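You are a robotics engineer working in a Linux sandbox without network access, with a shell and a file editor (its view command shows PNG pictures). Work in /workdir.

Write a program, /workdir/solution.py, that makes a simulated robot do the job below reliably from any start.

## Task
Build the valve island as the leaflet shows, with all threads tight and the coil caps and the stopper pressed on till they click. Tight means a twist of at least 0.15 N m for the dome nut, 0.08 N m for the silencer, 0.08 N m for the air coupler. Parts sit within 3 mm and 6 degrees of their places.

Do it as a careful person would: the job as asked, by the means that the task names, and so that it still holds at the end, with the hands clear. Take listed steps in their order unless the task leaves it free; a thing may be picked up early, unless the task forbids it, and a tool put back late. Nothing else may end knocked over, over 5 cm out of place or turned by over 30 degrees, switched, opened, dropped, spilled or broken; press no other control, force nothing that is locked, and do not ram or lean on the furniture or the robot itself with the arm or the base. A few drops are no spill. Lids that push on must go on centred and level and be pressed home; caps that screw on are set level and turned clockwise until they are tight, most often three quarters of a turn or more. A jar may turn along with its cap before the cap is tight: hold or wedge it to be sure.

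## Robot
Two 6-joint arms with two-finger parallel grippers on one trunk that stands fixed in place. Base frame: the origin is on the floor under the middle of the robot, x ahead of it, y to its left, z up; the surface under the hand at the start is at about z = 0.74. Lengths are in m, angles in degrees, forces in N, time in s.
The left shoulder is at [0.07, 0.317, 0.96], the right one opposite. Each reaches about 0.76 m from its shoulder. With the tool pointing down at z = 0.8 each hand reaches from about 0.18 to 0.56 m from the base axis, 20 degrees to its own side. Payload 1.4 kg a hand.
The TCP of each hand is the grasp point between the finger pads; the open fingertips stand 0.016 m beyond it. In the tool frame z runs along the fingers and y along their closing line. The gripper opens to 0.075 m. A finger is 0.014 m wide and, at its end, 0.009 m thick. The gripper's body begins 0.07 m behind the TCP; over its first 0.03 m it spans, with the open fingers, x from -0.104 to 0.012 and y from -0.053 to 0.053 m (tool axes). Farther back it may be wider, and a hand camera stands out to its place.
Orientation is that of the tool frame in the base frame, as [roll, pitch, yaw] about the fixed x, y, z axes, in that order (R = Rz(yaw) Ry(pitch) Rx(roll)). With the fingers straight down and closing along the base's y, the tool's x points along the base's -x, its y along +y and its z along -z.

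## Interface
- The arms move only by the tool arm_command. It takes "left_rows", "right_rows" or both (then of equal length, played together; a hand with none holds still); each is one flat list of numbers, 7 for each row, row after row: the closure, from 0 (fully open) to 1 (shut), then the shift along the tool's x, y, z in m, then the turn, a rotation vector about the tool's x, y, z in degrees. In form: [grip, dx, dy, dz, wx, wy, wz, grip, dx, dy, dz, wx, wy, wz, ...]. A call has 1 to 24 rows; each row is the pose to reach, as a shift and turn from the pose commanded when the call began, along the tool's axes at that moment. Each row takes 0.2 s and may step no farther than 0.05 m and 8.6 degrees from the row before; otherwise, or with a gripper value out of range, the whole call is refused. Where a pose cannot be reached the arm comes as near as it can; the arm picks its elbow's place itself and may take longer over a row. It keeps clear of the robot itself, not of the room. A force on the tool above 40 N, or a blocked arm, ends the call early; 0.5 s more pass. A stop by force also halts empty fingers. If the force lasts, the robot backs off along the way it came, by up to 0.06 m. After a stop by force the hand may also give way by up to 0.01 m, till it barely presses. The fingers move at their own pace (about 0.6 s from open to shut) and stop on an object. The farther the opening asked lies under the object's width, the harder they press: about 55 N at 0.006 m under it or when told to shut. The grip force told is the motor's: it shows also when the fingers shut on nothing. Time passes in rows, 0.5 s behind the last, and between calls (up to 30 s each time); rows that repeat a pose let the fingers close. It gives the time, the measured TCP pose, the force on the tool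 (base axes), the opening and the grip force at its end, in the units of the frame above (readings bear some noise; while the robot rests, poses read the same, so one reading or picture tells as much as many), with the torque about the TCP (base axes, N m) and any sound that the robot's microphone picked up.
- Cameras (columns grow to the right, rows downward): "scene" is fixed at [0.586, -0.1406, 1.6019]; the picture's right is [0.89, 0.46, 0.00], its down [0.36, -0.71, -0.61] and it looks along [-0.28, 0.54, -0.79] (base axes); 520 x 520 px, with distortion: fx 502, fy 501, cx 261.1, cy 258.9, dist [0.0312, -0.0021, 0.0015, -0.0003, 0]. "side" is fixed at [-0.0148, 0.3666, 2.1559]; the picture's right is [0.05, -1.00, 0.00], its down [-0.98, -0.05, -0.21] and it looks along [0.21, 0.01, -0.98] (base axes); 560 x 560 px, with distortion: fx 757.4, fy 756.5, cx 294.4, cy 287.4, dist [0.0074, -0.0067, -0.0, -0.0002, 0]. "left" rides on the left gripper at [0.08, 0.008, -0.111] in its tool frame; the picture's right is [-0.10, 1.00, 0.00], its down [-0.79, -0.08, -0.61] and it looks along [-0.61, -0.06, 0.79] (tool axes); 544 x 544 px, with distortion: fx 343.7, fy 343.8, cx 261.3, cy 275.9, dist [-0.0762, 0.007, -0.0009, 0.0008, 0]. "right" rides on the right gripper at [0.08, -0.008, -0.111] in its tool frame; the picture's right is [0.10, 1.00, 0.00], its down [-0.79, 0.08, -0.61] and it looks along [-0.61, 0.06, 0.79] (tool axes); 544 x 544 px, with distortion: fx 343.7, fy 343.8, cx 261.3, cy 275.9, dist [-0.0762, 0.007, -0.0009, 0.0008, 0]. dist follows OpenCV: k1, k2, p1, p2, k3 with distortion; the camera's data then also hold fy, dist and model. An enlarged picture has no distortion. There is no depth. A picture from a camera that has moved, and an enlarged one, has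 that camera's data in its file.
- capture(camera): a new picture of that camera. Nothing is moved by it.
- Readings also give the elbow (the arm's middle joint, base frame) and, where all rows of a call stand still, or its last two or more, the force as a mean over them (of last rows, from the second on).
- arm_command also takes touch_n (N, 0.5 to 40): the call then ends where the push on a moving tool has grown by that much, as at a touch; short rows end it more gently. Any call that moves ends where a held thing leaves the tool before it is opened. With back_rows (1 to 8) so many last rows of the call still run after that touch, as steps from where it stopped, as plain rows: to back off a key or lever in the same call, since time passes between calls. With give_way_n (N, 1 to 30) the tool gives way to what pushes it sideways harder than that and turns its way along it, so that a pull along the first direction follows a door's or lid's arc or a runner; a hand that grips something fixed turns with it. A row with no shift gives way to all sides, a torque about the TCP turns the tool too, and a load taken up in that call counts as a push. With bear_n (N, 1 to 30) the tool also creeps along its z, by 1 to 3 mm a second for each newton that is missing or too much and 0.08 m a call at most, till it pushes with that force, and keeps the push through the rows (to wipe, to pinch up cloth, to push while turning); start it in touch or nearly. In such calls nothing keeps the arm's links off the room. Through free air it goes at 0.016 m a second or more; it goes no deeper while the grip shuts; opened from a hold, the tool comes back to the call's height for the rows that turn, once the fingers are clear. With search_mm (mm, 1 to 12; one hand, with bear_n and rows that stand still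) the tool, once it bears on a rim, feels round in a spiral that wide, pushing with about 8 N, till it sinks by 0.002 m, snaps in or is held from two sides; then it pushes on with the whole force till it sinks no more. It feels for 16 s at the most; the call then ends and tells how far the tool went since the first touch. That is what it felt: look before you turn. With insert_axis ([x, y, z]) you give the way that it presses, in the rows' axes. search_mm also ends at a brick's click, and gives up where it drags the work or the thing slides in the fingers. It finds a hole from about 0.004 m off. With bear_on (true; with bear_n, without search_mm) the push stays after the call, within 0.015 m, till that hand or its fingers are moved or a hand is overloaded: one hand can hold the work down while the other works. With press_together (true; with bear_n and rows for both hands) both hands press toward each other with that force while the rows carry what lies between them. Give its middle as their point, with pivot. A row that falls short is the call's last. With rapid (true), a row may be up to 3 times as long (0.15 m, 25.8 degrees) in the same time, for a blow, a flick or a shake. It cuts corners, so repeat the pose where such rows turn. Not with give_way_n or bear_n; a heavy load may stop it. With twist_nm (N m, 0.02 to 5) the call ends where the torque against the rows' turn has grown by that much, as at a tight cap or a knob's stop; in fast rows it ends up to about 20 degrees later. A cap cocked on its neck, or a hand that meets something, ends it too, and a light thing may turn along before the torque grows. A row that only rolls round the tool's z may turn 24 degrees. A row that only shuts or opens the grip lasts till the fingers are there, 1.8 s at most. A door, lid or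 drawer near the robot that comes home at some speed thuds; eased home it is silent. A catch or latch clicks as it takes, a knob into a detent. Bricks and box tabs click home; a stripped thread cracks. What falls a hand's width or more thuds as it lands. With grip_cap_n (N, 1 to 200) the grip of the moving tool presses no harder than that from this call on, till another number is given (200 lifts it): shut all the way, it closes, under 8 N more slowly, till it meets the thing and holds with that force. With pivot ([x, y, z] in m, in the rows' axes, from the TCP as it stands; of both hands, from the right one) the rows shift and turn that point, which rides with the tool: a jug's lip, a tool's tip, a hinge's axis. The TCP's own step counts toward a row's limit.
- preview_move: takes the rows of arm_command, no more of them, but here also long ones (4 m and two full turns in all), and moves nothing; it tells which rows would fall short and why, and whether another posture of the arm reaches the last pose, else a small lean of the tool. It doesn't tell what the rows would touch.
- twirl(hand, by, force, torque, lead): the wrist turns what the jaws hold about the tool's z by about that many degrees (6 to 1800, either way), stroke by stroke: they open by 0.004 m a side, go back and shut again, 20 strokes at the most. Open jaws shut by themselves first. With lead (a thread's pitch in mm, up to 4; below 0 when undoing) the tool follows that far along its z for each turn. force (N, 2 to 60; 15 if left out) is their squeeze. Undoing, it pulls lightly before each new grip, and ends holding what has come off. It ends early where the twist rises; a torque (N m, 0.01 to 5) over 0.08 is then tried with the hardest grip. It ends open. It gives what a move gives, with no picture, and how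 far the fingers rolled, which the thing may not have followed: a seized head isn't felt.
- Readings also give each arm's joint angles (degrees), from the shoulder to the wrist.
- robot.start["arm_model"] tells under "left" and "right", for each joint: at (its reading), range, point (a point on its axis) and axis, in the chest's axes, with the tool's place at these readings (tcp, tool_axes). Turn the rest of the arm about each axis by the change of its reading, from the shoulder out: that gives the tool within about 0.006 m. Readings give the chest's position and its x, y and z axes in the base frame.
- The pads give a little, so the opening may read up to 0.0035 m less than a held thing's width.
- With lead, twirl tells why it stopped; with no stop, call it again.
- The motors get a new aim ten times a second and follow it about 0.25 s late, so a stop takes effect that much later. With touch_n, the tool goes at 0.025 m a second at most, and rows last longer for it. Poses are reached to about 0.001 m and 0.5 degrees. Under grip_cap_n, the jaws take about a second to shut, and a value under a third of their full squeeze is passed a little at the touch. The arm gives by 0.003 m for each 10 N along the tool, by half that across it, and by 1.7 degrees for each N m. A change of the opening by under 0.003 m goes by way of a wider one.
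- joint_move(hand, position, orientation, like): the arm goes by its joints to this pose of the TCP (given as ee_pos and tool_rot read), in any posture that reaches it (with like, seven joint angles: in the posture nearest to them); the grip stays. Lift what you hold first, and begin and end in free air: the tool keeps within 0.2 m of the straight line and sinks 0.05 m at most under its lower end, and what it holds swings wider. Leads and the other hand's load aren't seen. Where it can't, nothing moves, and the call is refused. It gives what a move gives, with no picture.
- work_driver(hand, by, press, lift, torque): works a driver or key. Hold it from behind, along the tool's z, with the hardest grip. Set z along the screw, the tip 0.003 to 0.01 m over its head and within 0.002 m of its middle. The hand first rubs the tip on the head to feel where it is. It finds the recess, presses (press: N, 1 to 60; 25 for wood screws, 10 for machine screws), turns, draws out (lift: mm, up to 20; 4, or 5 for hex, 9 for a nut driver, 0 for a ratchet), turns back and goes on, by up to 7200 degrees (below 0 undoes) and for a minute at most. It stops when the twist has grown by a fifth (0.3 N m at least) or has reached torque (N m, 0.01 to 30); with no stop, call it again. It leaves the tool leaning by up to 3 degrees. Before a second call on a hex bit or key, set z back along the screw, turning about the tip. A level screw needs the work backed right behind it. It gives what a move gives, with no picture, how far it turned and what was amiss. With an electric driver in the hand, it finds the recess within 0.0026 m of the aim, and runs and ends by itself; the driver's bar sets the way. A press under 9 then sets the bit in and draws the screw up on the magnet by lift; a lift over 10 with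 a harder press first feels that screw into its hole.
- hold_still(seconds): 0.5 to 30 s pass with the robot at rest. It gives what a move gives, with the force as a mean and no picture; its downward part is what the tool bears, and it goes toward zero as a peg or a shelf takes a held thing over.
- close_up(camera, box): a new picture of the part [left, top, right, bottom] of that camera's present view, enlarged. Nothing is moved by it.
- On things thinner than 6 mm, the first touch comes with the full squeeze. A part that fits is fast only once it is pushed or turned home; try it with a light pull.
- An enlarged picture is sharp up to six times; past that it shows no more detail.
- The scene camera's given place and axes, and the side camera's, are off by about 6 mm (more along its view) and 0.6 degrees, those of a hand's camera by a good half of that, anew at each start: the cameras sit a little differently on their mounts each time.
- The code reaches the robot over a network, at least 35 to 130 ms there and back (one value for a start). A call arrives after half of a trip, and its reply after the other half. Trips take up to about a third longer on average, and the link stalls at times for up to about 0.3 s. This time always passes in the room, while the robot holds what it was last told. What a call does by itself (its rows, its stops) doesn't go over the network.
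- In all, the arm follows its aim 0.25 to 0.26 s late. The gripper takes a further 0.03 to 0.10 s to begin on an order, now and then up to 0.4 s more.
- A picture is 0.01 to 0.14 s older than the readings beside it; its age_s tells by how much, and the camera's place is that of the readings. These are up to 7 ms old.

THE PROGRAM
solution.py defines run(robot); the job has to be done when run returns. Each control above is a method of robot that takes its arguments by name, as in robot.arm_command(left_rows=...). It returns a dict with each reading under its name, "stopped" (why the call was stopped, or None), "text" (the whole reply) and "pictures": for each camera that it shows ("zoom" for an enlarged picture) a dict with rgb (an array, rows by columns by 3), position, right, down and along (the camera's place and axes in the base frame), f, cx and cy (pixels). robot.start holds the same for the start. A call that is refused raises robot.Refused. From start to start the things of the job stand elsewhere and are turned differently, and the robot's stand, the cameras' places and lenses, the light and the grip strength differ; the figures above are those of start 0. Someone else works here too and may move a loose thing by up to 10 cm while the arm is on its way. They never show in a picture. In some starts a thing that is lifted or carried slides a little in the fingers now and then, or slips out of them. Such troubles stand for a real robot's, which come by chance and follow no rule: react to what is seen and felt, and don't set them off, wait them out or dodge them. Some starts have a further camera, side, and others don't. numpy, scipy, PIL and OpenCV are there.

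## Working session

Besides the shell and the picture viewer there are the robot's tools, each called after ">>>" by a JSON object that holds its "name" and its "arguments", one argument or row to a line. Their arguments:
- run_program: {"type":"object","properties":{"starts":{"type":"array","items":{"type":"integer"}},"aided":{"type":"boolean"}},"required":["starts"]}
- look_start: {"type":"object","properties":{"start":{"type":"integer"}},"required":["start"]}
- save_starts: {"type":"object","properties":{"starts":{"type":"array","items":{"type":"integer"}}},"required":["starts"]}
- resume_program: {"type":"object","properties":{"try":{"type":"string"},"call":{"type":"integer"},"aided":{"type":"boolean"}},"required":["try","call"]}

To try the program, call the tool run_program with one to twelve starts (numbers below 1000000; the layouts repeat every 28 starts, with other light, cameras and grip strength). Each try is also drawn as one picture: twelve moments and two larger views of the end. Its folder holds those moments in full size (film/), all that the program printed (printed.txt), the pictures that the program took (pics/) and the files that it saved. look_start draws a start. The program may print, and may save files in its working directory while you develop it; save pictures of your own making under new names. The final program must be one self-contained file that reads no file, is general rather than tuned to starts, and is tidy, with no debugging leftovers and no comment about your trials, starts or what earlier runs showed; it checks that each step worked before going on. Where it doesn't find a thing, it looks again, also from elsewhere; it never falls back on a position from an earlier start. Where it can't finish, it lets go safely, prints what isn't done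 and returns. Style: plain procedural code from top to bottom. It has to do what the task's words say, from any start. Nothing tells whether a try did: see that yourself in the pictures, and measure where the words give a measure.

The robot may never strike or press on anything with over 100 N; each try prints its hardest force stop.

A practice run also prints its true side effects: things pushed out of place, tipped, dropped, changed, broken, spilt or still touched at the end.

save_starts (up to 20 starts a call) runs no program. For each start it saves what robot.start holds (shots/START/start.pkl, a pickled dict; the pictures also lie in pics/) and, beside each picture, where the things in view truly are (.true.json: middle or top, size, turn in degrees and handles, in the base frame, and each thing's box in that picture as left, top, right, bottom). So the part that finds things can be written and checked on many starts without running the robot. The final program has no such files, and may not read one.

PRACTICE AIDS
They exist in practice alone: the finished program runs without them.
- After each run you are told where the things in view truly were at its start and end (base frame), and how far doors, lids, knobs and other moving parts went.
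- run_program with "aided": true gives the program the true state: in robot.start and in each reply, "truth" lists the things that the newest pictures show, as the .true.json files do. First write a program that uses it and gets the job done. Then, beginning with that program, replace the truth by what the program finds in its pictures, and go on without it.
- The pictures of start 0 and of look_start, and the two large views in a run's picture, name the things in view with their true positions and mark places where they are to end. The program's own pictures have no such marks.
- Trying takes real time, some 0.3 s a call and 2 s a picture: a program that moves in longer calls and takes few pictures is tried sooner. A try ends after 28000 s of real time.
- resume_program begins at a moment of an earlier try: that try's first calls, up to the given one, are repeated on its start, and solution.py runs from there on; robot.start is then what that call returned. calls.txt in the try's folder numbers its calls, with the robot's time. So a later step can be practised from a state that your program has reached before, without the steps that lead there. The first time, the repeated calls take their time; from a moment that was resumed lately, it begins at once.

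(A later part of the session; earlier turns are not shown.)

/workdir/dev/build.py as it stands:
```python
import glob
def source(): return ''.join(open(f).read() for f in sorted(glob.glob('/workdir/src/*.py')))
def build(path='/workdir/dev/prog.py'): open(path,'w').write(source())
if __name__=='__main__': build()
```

```bash
cd /workdir; cat src/g_finding.py; cat dev/rig.py dev/exp6.py
```

```text
# ---------------------------------------------------------------- finding things

WANTED = {"gasket": 3, "valve": 3, "bar": 1, "nut": 2, "coil": 3, "cap": 3, "silencer": 2, "coupler": 1, "stopper": 1}
SUPPORTS = {"long rest": 6 * MM, "wide rest": 6 * MM, "holder": 16 * MM, "manifold": PLATE * MM}
SEARCH_ORDER = (("long rest", "wide rest", "holder", "driver"),
                ("gasket", "valve", "nut", "coil", "cap", "silencer", "coupler", "stopper"), ("bar",))


def table_colour(view, places):
    """The commonest of the brighter colours at some places on the table."""
    pixels = pixels_of(view, places)
    pixels = pixels[in_sight(view, pixels)].astype(int)
    if len(pixels) < 150:
        return None
    colours = cv2.blur(view.rgb, (3, 3))[pixels[:, 1], pixels[:, 0]].astype(float) + 1
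    logs = np.log(colours)
    features = np.c_[logs.mean(1) / 0.2, np.diff(logs) / 0.02]
    near = norm(features[:, None] - features[::7]) < 1
    bright = logs[::7].mean(1) > np.percentile(logs.mean(1), 90) - 0.6
    return np.median(colours[near[:, (near.sum(0) * bright).argmax()]], 0)


def resting(shape, up, yaw=0.0):
    """A model's pose with one of its own directions up, its lowest point at height 0."""
    R = turn(2, yaw) @ Rotation.align_vectors([UP], [up / norm(up)])[0].as_matrix()
    return pose(R, [0, 0, -(shape.corners @ R[2]).min()])


def resting_poses(kind):
    """Groups of poses, one group for each way that a thing may stand or lie."""
    shape = MODELS[kind]
    step = np.clip(9 * MM / shape.radius, 5 * DEG, 20 * DEG)
    groups = []
    for up in [UP, *shape.lying][kind == "driver":]:
        repeats = shape.symmetry if abs(up[2]) == 1 or kind == "bar" else 1
        yaws = np.arange(0, 2 * np.pi / repeats - 1e-6, step) if repeats else [0]
        groups.append([spun(resting(shape, up), yaw, np.zeros(3)) for yaw in yaws])
    return groups


RESTING = {kind: resting_poses(kind) for kind in MODELS}


def middle_of(thing):
    return apply(thing.pose, MODELS[thing.kind].middle)


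def support_levels(view, pixel, things):
    """The heights at which something seen at a pixel may stand."""
    levels = []
    for thing in things:
        if thing.kind in SUPPORTS:
            own = apply(inverse(thing.pose), on_level(view, pixel, TABLE + SUPPORTS[thing.kind] + 5 * MM)[0])
            if (abs(own[:2]) < MODELS[thing.kind].corners[:, :2].max(0) + 5 * MM).all():
                levels.append(TABLE + SUPPORTS[thing.kind])
    return [TABLE] + levels


def snap_to_edges(view, thing, things, doubt):
    """Refines a thing's pose on the edges in a view, and gives their quality; doubt is along and about the base axes."""
    shape, to_camera = MODELS[thing.kind], inverse(view.pose)
    middle = middle_of(thing)
    centre, per_metre = pixels_of(view, middle), view.f[0] / norm(middle - view.pose[:3, 3])
    half = 1.6 * (shape.radius + 5 * MM) * per_metre + 10
    scale = min(np.clip(45 / shape.radius, 1.4 / MM, 3 / MM) / per_metre, 2.0)
    patch = cut_out(view, np.maximum(centre - half, 0), np.minimum(centre + half, len(view.rgb)), scale)
    near = [(to_camera @ t.pose, MODELS[t.kind].solids) for t in things
            if t.kind != "leaflet" and norm(middle_of(t) - middle) < shape.radius + MODELS[t.kind].radius + 0.04]
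    T = to_camera @ thing.pose
    prior = np.linalg.inv(spread_about(thing.pose, middle, doubt))
    fit = fit_edges(patch, T, shape.solids, near, prior, T, np.clip(1.2 * MM * per_metre * scale, 2, 4))
    if fit is None:
        return 0.0
    thing.pose = view.pose @ fit.pose
    return fit.quality


def explain_blob(view, kind, pixel, things):
    """The best pose of one kind of thing for a blob of its tell-tale colour."""
    shape = MODELS[kind]
    marks = [s for s in shape.solids if s.stuff in shape.sign]
    anchor = np.average([s.middle for s in marks], 0, [s.radius ** 2 for s in marks])
    reach = 7 * MM + 0.35 * max(s.radius for s in marks)
    middle = on_level(view, pixel, TABLE + anchor[2])[0]
    patch = evidence_near(view, shape, middle, reach, things, norm(anchor - shape.middle) + 6 * MM)
    found = []
    for level in [TABLE] if kind in SUPPORTS else support_levels(view, pixel, things):
        for k, group in enumerate(RESTING[kind]):
            height = level + apply(group[0], anchor)[2]
            at = on_level(view, pixel, height)[0]
            starts = [moved(T, at - apply(T, anchor)) for T in group]
            score, T = match(patch, shape, starts, reach, [0, 0, 0, 0], 0)
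            found.append((score * (0.93 if k else 1) * (1 if level == TABLE else 0.98), k, T))
    found.sort(key=lambda entry: -entry[0])
    if found[0][0] <= 0:
        return None
    results = []
    for score, k, T in [entry for entry in found[:2] if entry[0] > 0.8 * found[0][0]]:
        score, T = match(patch, shape, [T], 2 * MM, [0, 0, 0, 6 * MM / shape.radius], 14)
        results.append((score * (0.93 if k else 1), T))
    thing = Record(kind=kind, pose=max(results, key=lambda r: r[0])[1], seat=None)
    thing.rating, thing.edges = judge(patch, shape, thing.pose), 0.0
    if thing.rating.fit < 0.45 or thing.rating.spill > 0.5:
        return None
    if kind in WANTED and crowded(thing, things):
        leaning = Record(**vars(thing))
        leaning.pose = match(patch, shape, [thing.pose], 2 * MM, [6 * MM, *[min(8 * MM / shape.radius, 0.2)] * 3], 60)[1]
        leaning.edges = snap_to_edges(view, leaning, things, np.r_[2 * MM, 2 * MM, 3 * MM, [min(5 * MM / shape.radius, 0.15)] * 3]) - 0.06
    thing.edges = snap_to_edges(view, thing, things, [2 * MM, 2 * MM, 0.3 * MM, 0.005, 0.005, 3 * MM / shape.radius])
    if kind in WANTED and crowded(thing, things) and "leaning" in locals() and leaning.edges > thing.edges:
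        thing = leaning
    thing.rating = judge(patch, shape, thing.pose)
    return thing


def convincing(rating):
    return rating.seen > 0.3 and rating.fit > 0.62 + 0.15 * (1 - rating.seen) and rating.spill < 0.3 and rating.worth > 0


def merit(thing):
    return thing.rating.worth * thing.rating.fit ** 2 * (0.2 + thing.edges) ** 2


def rate(view, thing, others, reach=0.0):
    """Judges a thing in a view, after sliding it by up to reach onto its colours."""
    shape = MODELS[thing.kind]
    patch = evidence_near(view, shape, middle_of(thing), reach + 2 * MM, others)
    T = match(patch, shape, [thing.pose], reach, [0, 0, 0, 0], 0)[1] if reach else thing.pose
    return judge(patch, shape, T), T


def blobs(view, codes, stuff, things, bench):
    """Middles of the blobs of one stuff that lie on the table and that no known thing explains."""
    least = 400 if stuff in ("wood", "slate", "rubber") else 150 if stuff == "black" else 14
    known = paint_things(view, things)
    fits = FITS[STUFFS[stuff], codes]
    kernel = np.ones((3, 3), np.uint8)
    explained = cv2.dilate(((known > 0) & (FITS[known, codes] > 0.2 * fits)).astype(np.uint8), kernel)
    explained |= cv2.dilate((known == STUFFS[stuff]).astype(np.uint8), kernel, iterations=2)
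    explained |= paint_things(view, [t for t in things if t.kind == "leaflet"])
    mask = cv2.morphologyEx(((fits > 0.45) & (explained == 0) & (view.hidden == 0)).astype(np.uint8), cv2.MORPH_OPEN, kernel)
    _, _, boxes, middles = cv2.connectedComponentsWithStats(mask)
    for area, pixel in zip(boxes[1:, 4], middles[1:]):
        place = on_level(view, pixel, TABLE + 0.01)[0]
        per_metre = view.f[0] / norm(place - view.pose[:3, 3])
        x, y, _ = apply(inverse(bench), place)
        if least < area / (per_metre * MM) ** 2 < 16000 and abs(x) < 0.62 and -0.2 < y < 0.42:
            yield pixel


def discover(view, things, bench, groups=SEARCH_ORDER):
    """New things that a view shows, besides the known ones."""
    codes = colour_codes(cv2.blur(view.rgb, (3, 3)), view.table)
    new = []
    for kinds in groups:
        guesses = []
        for stuff in sorted({MODELS[kind].sign[0] for kind in kinds}):
            for pixel in blobs(view, codes, stuff, things + new, bench):
                guesses += [explain_blob(view, kind, pixel, things + new) for kind in kinds if stuff in MODELS[kind].sign]
        for guess in sorted((g for g in guesses if g and convincing(g.rating)), key=lambda g: -merit(g)):
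            guess.rating = rate(view, guess, things + new)[0]
            if convincing(guess.rating):
                new.append(guess)
    return new


def plate_places(view, middle, reach):
    """Poses, best first, at which a plate of the manifold's size stands out from the table within reach of a place."""
    cell_size = 5 * MM
    marks = np.arange(-reach - 0.16, reach + 0.16, cell_size)
    places = np.stack(np.meshgrid(middle[0] + marks, middle[1] + marks, [TABLE + PLATE * MM]), -1)[:, :, 0]
    pixels = pixels_of(view, places)
    codes = colour_codes(sample(cv2.blur(view.rgb, (5, 5)), pixels), view.table)
    votes = np.tanh(LOG_FITS[STUFFS["alu"], codes] - LOG_FITS[STUFFS["table"], codes] + 0.5) * (FITS[STUFFS["alu"], codes] > 0.05)
    votes = (np.maximum(votes, -0.3) * in_sight(view, pixels)).astype(np.float32)
    near = (norm((places - middle)[..., :2]) < reach).astype(np.uint8)
    x, y = np.meshgrid(*[np.arange(-34, 35) * cell_size] * 2)
    peaks = []
    for yaw in np.arange(0, 180, 3) * DEG:
        outside = np.maximum(abs(x * np.cos(yaw) + y * np.sin(yaw)) - 0.135, abs(y * np.cos(yaw) - x * np.sin(yaw)) - 0.042)
        kernel = np.where(outside < 0, 1, -1.0 * ((outside > 0.008) & (outside < 0.035))).astype(np.float32)
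        _, height, _, (i, j) = cv2.minMaxLoc(cv2.filter2D(votes, -1, kernel, borderType=cv2.BORDER_CONSTANT), near)
        peaks.append((height, pose(turn(2, yaw), [*places[j, i, :2], TABLE])))
    poses = [T for _, T in sorted(peaks, key=lambda peak: -peak[0])]
    return [T for k, T in enumerate(poses) if all(norm((T - other)[:3, 3]) > 0.03 for other in poses[:k])]


def find_manifold(view, middle, reach, error, things=()):
    """The manifold within reach of a place, with the quality of its edges; the camera may be off by the angle error."""
    shape, to_camera = MODELS["manifold"], inverse(view.pose)
    prior = np.diag(np.array([0.02, 0.02, 0.3 * error, error, error, 0.1]) ** -2.0)
    best = Record(quality=0.0)
    for place in plate_places(view, middle, reach)[:4]:
        patch = evidence_near(view, shape, place[:3, 3], 0.025, things)
        for T in (place, spun(place, np.pi)):
            T = to_camera @ match(patch, shape, [T], 0.02, [0.2 * error, 0.7 * error, 0.7 * error, 2 * DEG], 30)[1]
            for blur in (7, 4):
                fit = fit_edges(view, T, shape.solids, [], prior, T, blur)
                if fit is not None and fit.support > 100:
                    T, best = fit.pose, max(best, fit, key=lambda fit: fit.quality)
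        if best.quality > 0.7:
            break
    return Record(kind="manifold", pose=view.pose @ best.pose, seat=np.eye(4), quality=best.quality) if best.quality > 0.5 else None


def bench_of(work):
    """The manifold's frame, turned so that y points away from the robot."""
    return work if work[0, 1] > 0 else spun(work, np.pi)


def find_leaflet(view, things):
    """The leaflet stands beyond the work and faces it; it is told from the wall by the table before its foot."""
    work = things[0].pose
    away = work[:3, 1] * np.sign(work[0, 1])
    heading = np.arctan2(away[1], away[0]) - np.pi / 2
    along = np.linspace(-0.2, 0.2, 41)[:, None] * [1, 0, 0]
    paper = np.vstack([along + [0, 0.15 * k, 0.26 * k] for k in (0.02, 0.05, 0.3, 0.6, 0.95)])
    table = np.vstack([along + [0, y, 0] for y in (-0.008, -0.02)]
                      + [[[x, y, 0] for x in (-0.22, -0.24, 0.22, 0.24) for y in np.linspace(-0.01, 0.02, 6)]])
    poses = np.array([pose(turn(2, heading), work[:3, 3]) @ pose(turn(2, angle * DEG), [x, y, 0]) for angle in range(-24, 25, 3)
                      for x in np.arange(-0.16, 0.161, 0.01) for y in np.arange(0.24, 0.42, 0.008)])
    codes = colour_codes(cv2.blur(view.rgb, (5, 5)), view.table)
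    votes = np.tanh(LOG_FITS[STUFFS["white"], codes] - LOG_FITS[STUFFS["table"], codes]) * (view.hidden == 0)
    scores = 0
    for points, sign in ((paper, 1), (table, -2)):
        pixels = pixels_of(view, points @ poses[:, :3, :3].transpose(0, 2, 1) + poses[:, None, :3, 3])
        scores = scores + sign * (sample(votes.astype(np.float32), pixels) * in_sight(view, pixels)).sum(1)
    return Record(kind="leaflet", pose=poses[scores.argmax()], seat=None)


# ---------------------------------------------------------------- things as obstacles

def columns_of(thing):
    """Upright columns that hold a thing: x, y, cosine and sine of the turn, half sizes, rounding, top, bottom."""
    solids, T = MODELS[thing.kind].solids, thing.pose
    if thing.kind == "leaflet":
        solids = [block(-211, 211, 150 * k / 8, 220, 0, 260 * (k + 1) / 8, "white") for k in range(8)]
    columns = []
    for solid in solids:
        corners = apply(T, solid.corners)
        if solid.round is not None and abs(T[2, 2]) > 0.99:
            columns.append([*corners.mean(0)[:2], 1, 0, 0, 0, solid.round[2:].max(), corners[:, 2].max(), 0])
            continue
        (x, y), (w, h), angle = cv2.minAreaRect((corners[:, :2] / MM).astype(np.float32))
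        columns.append([x * MM, y * MM, np.cos(angle * DEG), np.sin(angle * DEG), w * MM / 2, h * MM / 2, 0, corners[:, 2].max(), 0])
    return np.array(columns)


def gap_to(columns, points):
    """How far each point is from the nearest column."""
    dx, dy = points[..., :1] - columns[:, 0], points[..., 1:2] - columns[:, 1]
    a = abs(dx * columns[:, 2] + dy * columns[:, 3]) - columns[:, 4]
    b = abs(dy * columns[:, 2] - dx * columns[:, 3]) - columns[:, 5]
    aside = np.hypot(np.maximum(a, 0), np.maximum(b, 0)) + np.minimum(np.maximum(a, b), 0) - columns[:, 6]
    beyond = np.maximum(points[..., 2:] - columns[:, 7], columns[:, 8] - points[..., 2:])
    return np.maximum(aside, beyond).min(-1, initial=1.0)


def crowded(thing, things):
    """Whether a thing lies so near another that it may rest on it."""
    others = [columns_of(t) for t in things if t is not thing and t.kind != "leaflet"]
    corners = apply(thing.pose, MODELS[thing.kind].corners)
    points = np.vstack([corners + (corners[::-1] - corners) * k for k in np.linspace(0, 0.5, 8)]) * [1, 1, 0]
    return bool(others) and gap_to(np.vstack(others), points).min() < 2 * MM
# development wrapper: logs calls, keeps pictures with their cameras, saves checkpoints
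import os;os.environ['OMP_NUM_THREADS']=os.environ['OPENBLAS_NUM_THREADS']='1'
import sys,time,pickle,json,traceback,copy
sys.path.insert(0,'/workdir/dev')
import numpy as np,cv2,types
cv2.setNumThreads(1)
import build
prog=types.ModuleType('prog');sys.modules['prog']=prog;SRC=build.source();open('prog_used.py','w').write(SRC);exec(compile(SRC,os.path.abspath('prog_used.py'),'exec'),prog.__dict__)
from prog import *
np.set_printoptions(precision=2,suppress=True,linewidth=200)
LOG=open('log.txt','w');T0=time.time()
G=types.SimpleNamespace(calls=0,clock=0,truth=None,n=0,last=None)
def log(*a):
    print('[%d %.0f/%.0f/%.0f]'%(G.calls,G.clock,time.time()-T0,time.process_time()),*a,file=LOG);LOG.flush()
class Proxy:
    def __init__(s,r):s.r=r;s.start=r.start;s.Refused=r.Refused;G.truth=r.start.get('truth');s.f=open('texts.txt','w')
    def __getattr__(s,n):
        f=getattr(s.r,n)
        def call(**k):
            try:r=f(**k)
            finally:G.calls+=1
            G.clock=r.get('clock',G.clock);G.truth=r.get('truth') or G.truth;G.last=r
            print(G.calls,n,{a:(len(b)//7 if 'rows' in a and isinstance(b,list) else b) for a,b in k.items()},'\n',r['text'] if n not in('capture','close_up') else '',file=s.f);s.f.flush()
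            if r.get('stopped'):log('  STOP',n,r['stopped'])
            return r
        return call
def keep(name,obj):pickle.dump(obj,open(name+'.pkl','wb'))
def snap(cell):
    c=copy.copy(cell);c.robot=None;return c
def pack(v):
    u=copy.copy(v);u.rgb=cv2.imencode('.jpg',v.rgb,[1,97,cv2.IMWRITE_JPEG_SAMPLING_FACTOR,cv2.IMWRITE_JPEG_SAMPLING_FACTOR_444])[1];u.hidden=cv2.imencode('.png',v.hidden)[1];return u
def light(cell):
    c=snap(cell);c.lenses={k:Record(**{**vars(l),'rgb':np.zeros((len(l.rgb),1,3),np.uint8),'hidden':np.zeros((len(l.rgb),1),np.uint8)}) for k,l in c.lenses.items()};return c
def hook(name):
    def deco(w):
        f=getattr(prog,name);g=lambda *a,**k:w(f,*a,**k);setattr(prog,name,g);globals()[name]=g;return g
    return deco
DRIVES=open('drives.pkl','wb');os.makedirs('m',exist_ok=True)
NAME={id(m):k for k,m in MODELS.items()}
@hook('fit_edges')
def _(f,*a,**k):
    r=f(*a,**k)
    if r is not None and (getattr(G,'fit',None) is None or r.quality>G.fit.quality):G.fit=r
    return r
@hook('learn_fit')
def _(f,*a,**k):
    G.strain=f(*a,**k);return G.strain
@hook('measure')
def _(f,cell,view,shape,place,*a,**k):
    G.n+=1;G.fit=None;G.strain=-1;name=NAME.get(id(shape),'fingers');before=inverse(camera_pose(cell,view.hand))@place(cell.x)
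    keep('m/%03d'%G.n,dict(cell=light(cell),view=pack(view),name=name,others=a[0] if a else k.get('others',()),call=G.calls))
    r=f(cell,view,shape,place,*a,**k);after=inverse(camera_pose(cell,view.hand))@place(cell.x);d=unshift(inverse(before)@after)
    im=view.rgb[:,:,::-1].copy();im[view.hidden>0]=im[view.hidden>0]*.8+[40,0,0]
    if G.fit is not None:
        for p in project(view,apply(G.fit.pose,G.fit.edges.points)):cv2.circle(im,tuple(int(round(x*16)) for x in p),12,(0,0,255) if r is None else (255,0,255),-1,cv2.LINE_AA,4)
    cv2.imwrite('m/%03d_%s.jpg'%(G.n,name),im)
    log('  measure',G.n,name,'OK' if r else 'FAIL','q %.2f sup %d strain %.1f'%((G.fit.quality,G.fit.support,G.strain) if G.fit else (0,0,0)),'moved',d[:3]/MM,d[3:]/DEG)
    return r
@hook('drive')
def _(f,cell,hand,rows,*a,**k):
    arm=cell.arms[hand];b=dict(hand=hand,q0=arm.q,aim0=arm.aim,lag0=arm.lag.copy(),lean0=arm.lean,t0=cell.clock,rows=[(r.q,r.push) for r in rows],opt=k,load=len(arm.load))
    r=f(cell,hand,rows,*a,**k);pickle.dump(dict(b,q1=arm.q,aim1=arm.aim,lag1=arm.lag.copy(),t1=cell.clock,extra=cell.extra,F=arm.force),DRIVES);DRIVES.flush();e=(forward(hand,arm.q)-forward(hand,rows[-1].q))[:3,3]
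    log('  drive',hand,len(rows),k or '','err',e/MM,'dq',(arm.q-rows[-1].q)/DEG,'F',arm.force,'w %.1f'%(arm.width/MM),'z %.1f'%((tool_pose(cell,hand)[2,3]-TABLE)/MM),'T' if cell.extra>SETTLING_TIME else '');return r
def guarded(f):
    def run(robot):
        try:f(Proxy(robot))
        except Exception:log(traceback.format_exc());print(traceback.format_exc()[-600:])
        log('end')
    return run
def checkpoint(name,cell,**k):
    keep('ck_'+name,dict(cell=snap(cell),calls=G.calls,**k));log('CHECKPOINT',name,G.calls)
def restore(robot,path):
    d=pickle.load(open('/workdir/runs/'+path+'.pkl','rb'));d['cell'].robot=robot;d['cell'].clock=robot.start['clock']-time.process_time();G.calls=d['calls'];return Record(**d)
def brief(cell,plan):
    e=seat_error(cell,plan);arm=cell.arms[plan.hand]
    return 'off %s %s F %s M %s w %.1f'%(e[:3]/MM,e[3:]/DEG,arm.force,arm.moment,arm.width/MM)
def pl(p):return 'plan %s %s cost %.1f site %s tilt %.0f %s'%(p.thing.kind,p.hand,p.cost,p.grasp.site.point/MM,np.arccos(-p.grasp.taken[2,2])/DEG,'relay' if p.spot is not None else '') if p else 'no plan'
from rig import *
def look(cell,plan,whole=True):
    if whole:measure_manifold(cell,shoot(cell,plan.hand))
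    v,f=look_at_part(cell,plan.hand,plan.thing,0.012);measure_manifold(cell,v);log(brief(cell,plan))
def fetch(cell,seat):
    for k in range(3):
        plan=plan_move(cell,[t for t in cell.things if t.kind==seat.kind and t.seat is None],seat);log(pl(plan))
        if not take(cell,plan):raise Exception('take failed')
        if plan.spot is None:return plan
        set_down(cell,plan)
def enter(cell,plan,seat):
    hand=plan.hand
    for k in range(4):
        arrive(cell,hand,over_seat(cell,plan,seat.entry),25*MM,without=[plan.thing]);look(cell,plan,k==0)
        close_in(cell,hand,over_seat(cell,plan,seat.entry),10*MM);look(cell,plan,False)
        close_in(cell,hand,over_seat(cell,plan,seat.entry),-6*MM,False);log(brief(cell,plan));look(cell,plan,False)
        if seat_error(cell,plan)[2]<seat.entry-3*MM:return
    raise Exception('no entry')
def release(cell,plan):
    let_go(cell,plan.hand,plan.thing,plan.grasp.site.width)
    look_at_part(cell,plan.hand,plan.thing,0.01);log('after',brief(cell,plan));plan.thing.seat=plan.seat;refresh(cell)
def simple(cell,seat):
    plan=fetch(cell,seat);enter(cell,plan,seat);bear_down(cell,plan.hand,over_seat(cell,plan,0),3);look(cell,plan,False);release(cell,plan)
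def begin(robot):
    cell=new_cell(robot)
    v=get_bearings(cell);keep('scene',pack(v))
    cell.things+=discover(v,cell.things,cell.bench);log(len(cell.things))
    checkpoint('0',cell);return cell
@guarded
def run(robot):
    cell=begin(robot)
    for i,seat in enumerate(STEPS[0]+STEPS[1]+STEPS[2]):
        simple(cell,seat);checkpoint('d%d'%i,cell)
```

```bash
cd /workdir; cat dev/exp9.py dev/exp10.py dev/ed.py dev/lg.sh dev/build.py; ls runs | tail -30; grep -n "^def \|^[A-Z_]* =" src/d_vision.py; df -h /workdir | tail -1
```

```text
from exp6 import *
import exp6
START=int(os.getcwd().split('start')[-1])
def look(cell,plan,whole=True):
    if whole:measure_manifold(cell,shoot(cell,plan.hand))
    plan.thing.pose=part_pose(cell)
    v=shoot(cell,plan.hand,middle_of(plan.thing),max(.045,MODELS[plan.thing.kind].radius+.012));measure_manifold(cell,v);measure_part(cell,v,plan.thing);log(brief(cell,plan))
exp6.look=look
def heard():return [l for l in G.last['text'].split('\n') if 'sound' in l or 'hear' in l or 'click' in l or 'crack' in l]
def get(cell,seat):
    for k in range(4):
        try:
            plan=fetch(cell,seat);enter(cell,plan,seat);return plan
        except Exception as e:
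            log('MISHAP',repr(e))
            for h,a in cell.arms.items():
                work_fingers(cell,h,.06);a.load=np.zeros((0,3))
            cell.holder=None;survey(cell)
    raise Exception('gave up')
def screw(cell,seat):
    plan=get(cell,seat);hand=plan.hand;arm=cell.arms[hand];thing=plan.thing;total=0;place=plan.grasp.site
    for k in range(14):
        T=tool_pose(cell,hand);c=part_pose(cell)[:3,3]
        a=min(free_turns(cell,hand,thing,T,place.width,-1),np.pi)
        r=turn_about(cell,hand,T,c,-a,push=2.0,twist_nm=0.1).stopped;total+=a;log('turned',a/DEG,total/DEG,r,brief(cell,plan),heard())
        if r:
            for F in (20,55):
                work_fingers(cell,hand,0,F)
                for j in range(6):
                    take_readings(cell,cell.robot.arm_command(**{hand+'_rows':[1.,0,0,0,0,0,1.5]*3}))
                    log('  more',F,'%.1f'%(arm.q[5]/DEG),brief(cell,plan),heard())
            lose_aim(cell,hand);take_readings(cell,cell.robot.arm_command(**{hand+'_rows':[1.,0,0,0,0,0,-4]*3}));log('back',brief(cell,plan));lose_aim(cell,hand)
            let_go(cell,hand,thing,place.width);look(cell,plan,True);break
        reframe_part(cell,None);loosen_part(cell,part_pose(cell),[1*MM,1*MM,1*MM,.02,.02,.1]);thing.pose=part_pose(cell)
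        work_fingers(cell,hand,place.width+10*MM);arm.load=np.zeros((0,3))
        place=TURNING_SITES[thing.kind]
        def grip_pose():
            T=tool_pose(cell,hand);P=part_pose(cell);G0=pose(p=P[:3,3])@grasp_at(place,0,0.0)
            d=np.arctan2(*T[1::-1,0])-np.arctan2(*G0[1::-1,0]);yaw=np.arctan2(P[1,0],P[0,0])
            if thing.kind=='nut':d=yaw+np.round((d-yaw)/(60*DEG))*60*DEG
            return spun(G0,d,P[:3,3])
        T=grip_pose()
        if k==0:glide(cell,hand,[T])
        a=min(free_turns(cell,hand,thing,T,place.width+10*MM,1),np.pi)
        if thing.kind=='nut':a=int(a/(59*DEG))*60*DEG
        turn_about(cell,hand,T,thing.pose[:3,3],a);look(cell,plan,False)
        log('regrip',a/DEG,(tool_pose(cell,hand)-grip_pose())[:3,3]/MM)
        glide(cell,hand,[grip_pose()],last=2*MM);log('regrip2',(tool_pose(cell,hand)-grip_pose())[:3,3]/MM)
        work_fingers(cell,hand,0,20);reframe_part(cell,hand);log('w',arm.width/MM)
    thing.seat=plan.seat;refresh(cell)
def press(cell,seat):
    plan=get(cell,seat);hand=plan.hand;work_fingers(cell,hand,0,55)
    for F in (3,8,13,18,24,30):
        r=bear_down(cell,hand,over_seat(cell,plan,0),F);log('press',F,r.stopped,brief(cell,plan),[l for l in r.text.split('\n') if 'sound' in l or 'click' in l])
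        if 'click' in r.text or r.stopped:break
    look(cell,plan,False);bear_down(cell,hand,tool_pose(cell,hand),0);release(cell,plan)
def easy(cell,seat):
    plan=get(cell,seat);bear_down(cell,plan.hand,over_seat(cell,plan,0),3);look(cell,plan,False);release(cell,plan)
@guarded
def run(robot):
    cell=begin(robot)
    todo={24:STEPS[0]+STEPS[1]+STEPS[2]+STEPS[3][:1],1:STEPS[6],7:STEPS[7]+STEPS[8],16:STEPS[8]+STEPS[7],3:STEPS[0][:1]+STEPS[1][:1]+STEPS[4][:1]+STEPS[5][:1]}[START]
    for s in todo:
        log('GO',s.kind)
        (screw if s.kind in THREADED else press if s.kind in('cap','stopper') else easy)(cell,s)
from rig import *
@guarded
def run(robot):
    cell=new_cell(robot);rng=np.random.default_rng(int(os.getcwd().split('start')[-1]));out=[]
    for h in SIDE:park(cell,h)
    for trial in range(16):
        hand=('left','right')[trial//8];arm=cell.arms[hand];mode=trial%4
        while 1:
            T=pointing([rng.uniform(.3,.48),SIDE[hand]*rng.uniform(.1,.45),.86],rng.uniform(-1,1)+np.pi*0)
            qs=run_in(cell,hand,T,np.array([80,72,66,63]+list(range(60,-1,-5)))*MM)
            if room_in_joints(qs).min()>8*DEG:break
        travel(cell,hand,qs[0],None,(),qs[1:5])
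        c=backward(hand,arm.aim)-qs[4];aim=arm.aim
        for k,q in enumerate(qs[5:]):
            goal=forward(hand,q+c);x=unshift(inverse(aim)@goal);aim=goal
            R=lambda s:[0.,*(x[:3]*s),*(x[3:]/DEG*s)]
            rows=R(.5)+R(1)+R(1)*(0 if mode==3 else 3 if mode==2 else 1);t0=cell.clock
            r=robot.arm_command(**{hand+'_rows':[float(v) for v in rows]},**({'touch_n':40.} if mode==1 else {}));take_readings(cell,r)
            out.append((trial,mode,hand,k,q+c,arm.q,cell.clock-t0-.2*len(rows)/7,r[hand+'_ee_pos'],r['stopped']))
        arm.aim=aim
    keep('steps',out)
import glob,re
def sub(old,new,count=1):
    hits=[f for f in sorted(glob.glob('/workdir/src/*.py')) if old in open(f).read()]
    assert len(hits)==1,(len(hits),old[:80])
    s=open(hits[0]).read();assert count==0 or s.count(old)==count,(s.count(old),old[:80]);open(hits[0],'w').write(s.replace(old,new))
def put(code,after=None):
    """replace a top-level function (or add it after another one)"""
    code=code.strip('\n')+'\n';name=re.match(r'def (\w+)',code).group(1)
    for f in sorted(glob.glob('/workdir/src/*.py')):
        s=open(f).read();m=re.search(r'^def %s\(.*?(?=\n\n\n\S|\Z)'%(after or name),s,re.S|re.M)
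        if m:
            old=m.group(0);tail='\n' if old.endswith('\n') else ''
            new=(old.rstrip('\n')+'\n\n\n' if after else '')+code.rstrip('\n')+tail
            open(f,'w').write(s[:m.start()]+new+s[m.end():]);return
    raise Exception('no '+name)
def drop(name):
    for f in sorted(glob.glob('/workdir/src/*.py')):
        s=open(f).read();m=re.search(r'\n\n^def %s\(.*?(?:\n(?=\n\n\S)|\Z)'%name,s,re.S|re.M)
        if m:open(f,'w').write(s[:m.start()]+s[m.end():]);return
    raise Exception('no '+name)
#!/bin/bash
# lg.sh run from [n] : short log
sed -n "/$2/,\$p" /workdir/runs/$1/log.txt | cut -d']' -f2- | grep -v -E "${4:-^   drive|OK q 0.[5-9]}" | sed 's/  */ /g; s/\[ /[/g' | cut -c1-170 | head -${3:-60}
import glob
def source(): return ''.join(open(f).read() for f in sorted(glob.glob('/workdir/src/*.py')))
def build(path='/workdir/dev/prog.py'): open(path,'w').write(source())
if __name__=='__main__': build()
011_start21
011_start27
011_start4
011_start5
011_start8
012_start24
013_start24
014_start24
015_start24
016_start24
017_start1
017_start24
017_start3
018_start1
018_start24
018_start7
019_start7
020_start1
020_start24
020_start7
021_start1
021_start7
022_start3
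023_start1
023_start16
023_start24
023_start3
023_start7
024_start20
024_start3
5:STUFFS = {name: k for k, name in enumerate(COLOURS)}
6:SHADE_BINS = np.array([[-2.8, 1.2, 32], [-2.0, 3.6, 56], [-3.0, 3.6, 56]])
7:CHROMA_KNEE = 0.12
10:def colour_table():
24:FITS = colour_table()
25:LOG_FITS = np.log(FITS + 0.03)
28:def shades(rgb, table_colour):
35:def colour_codes(rgb, table_colour):
41:def view_of(picture):
50:def project(view, points):
62:def pixels_of(view, points):
66:def rays_of(view, pixels):
73:def on_level(view, pixels, height):
79:def in_sight(view, pixels, border=0):
86:def sample(image, pixels):
91:def cut_out(view, low, high, scale):
106:def paint(canvas, view, shape, T, value=None):
125:def paint_things(view, things):
140:def evidence_near(view, shape, middle, reach, others, extra=0.0):
159:def slide(patch, shape, T, reach):
179:def match(patch, shape, starts, reach, spread, rounds):
198:def judge(patch, shape, T):
217:def cast(bodies, rays):
246:def outline(solid, eye, step):
274:def visible_edges(view, T, solids, others, count=None):
307:def find_steps(view, edges, reach):
327:def fit_edges(view, T, solids, others, prior, start, blur, count=None):
/dev/vda        252G  3.0G   79G   4% /
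```

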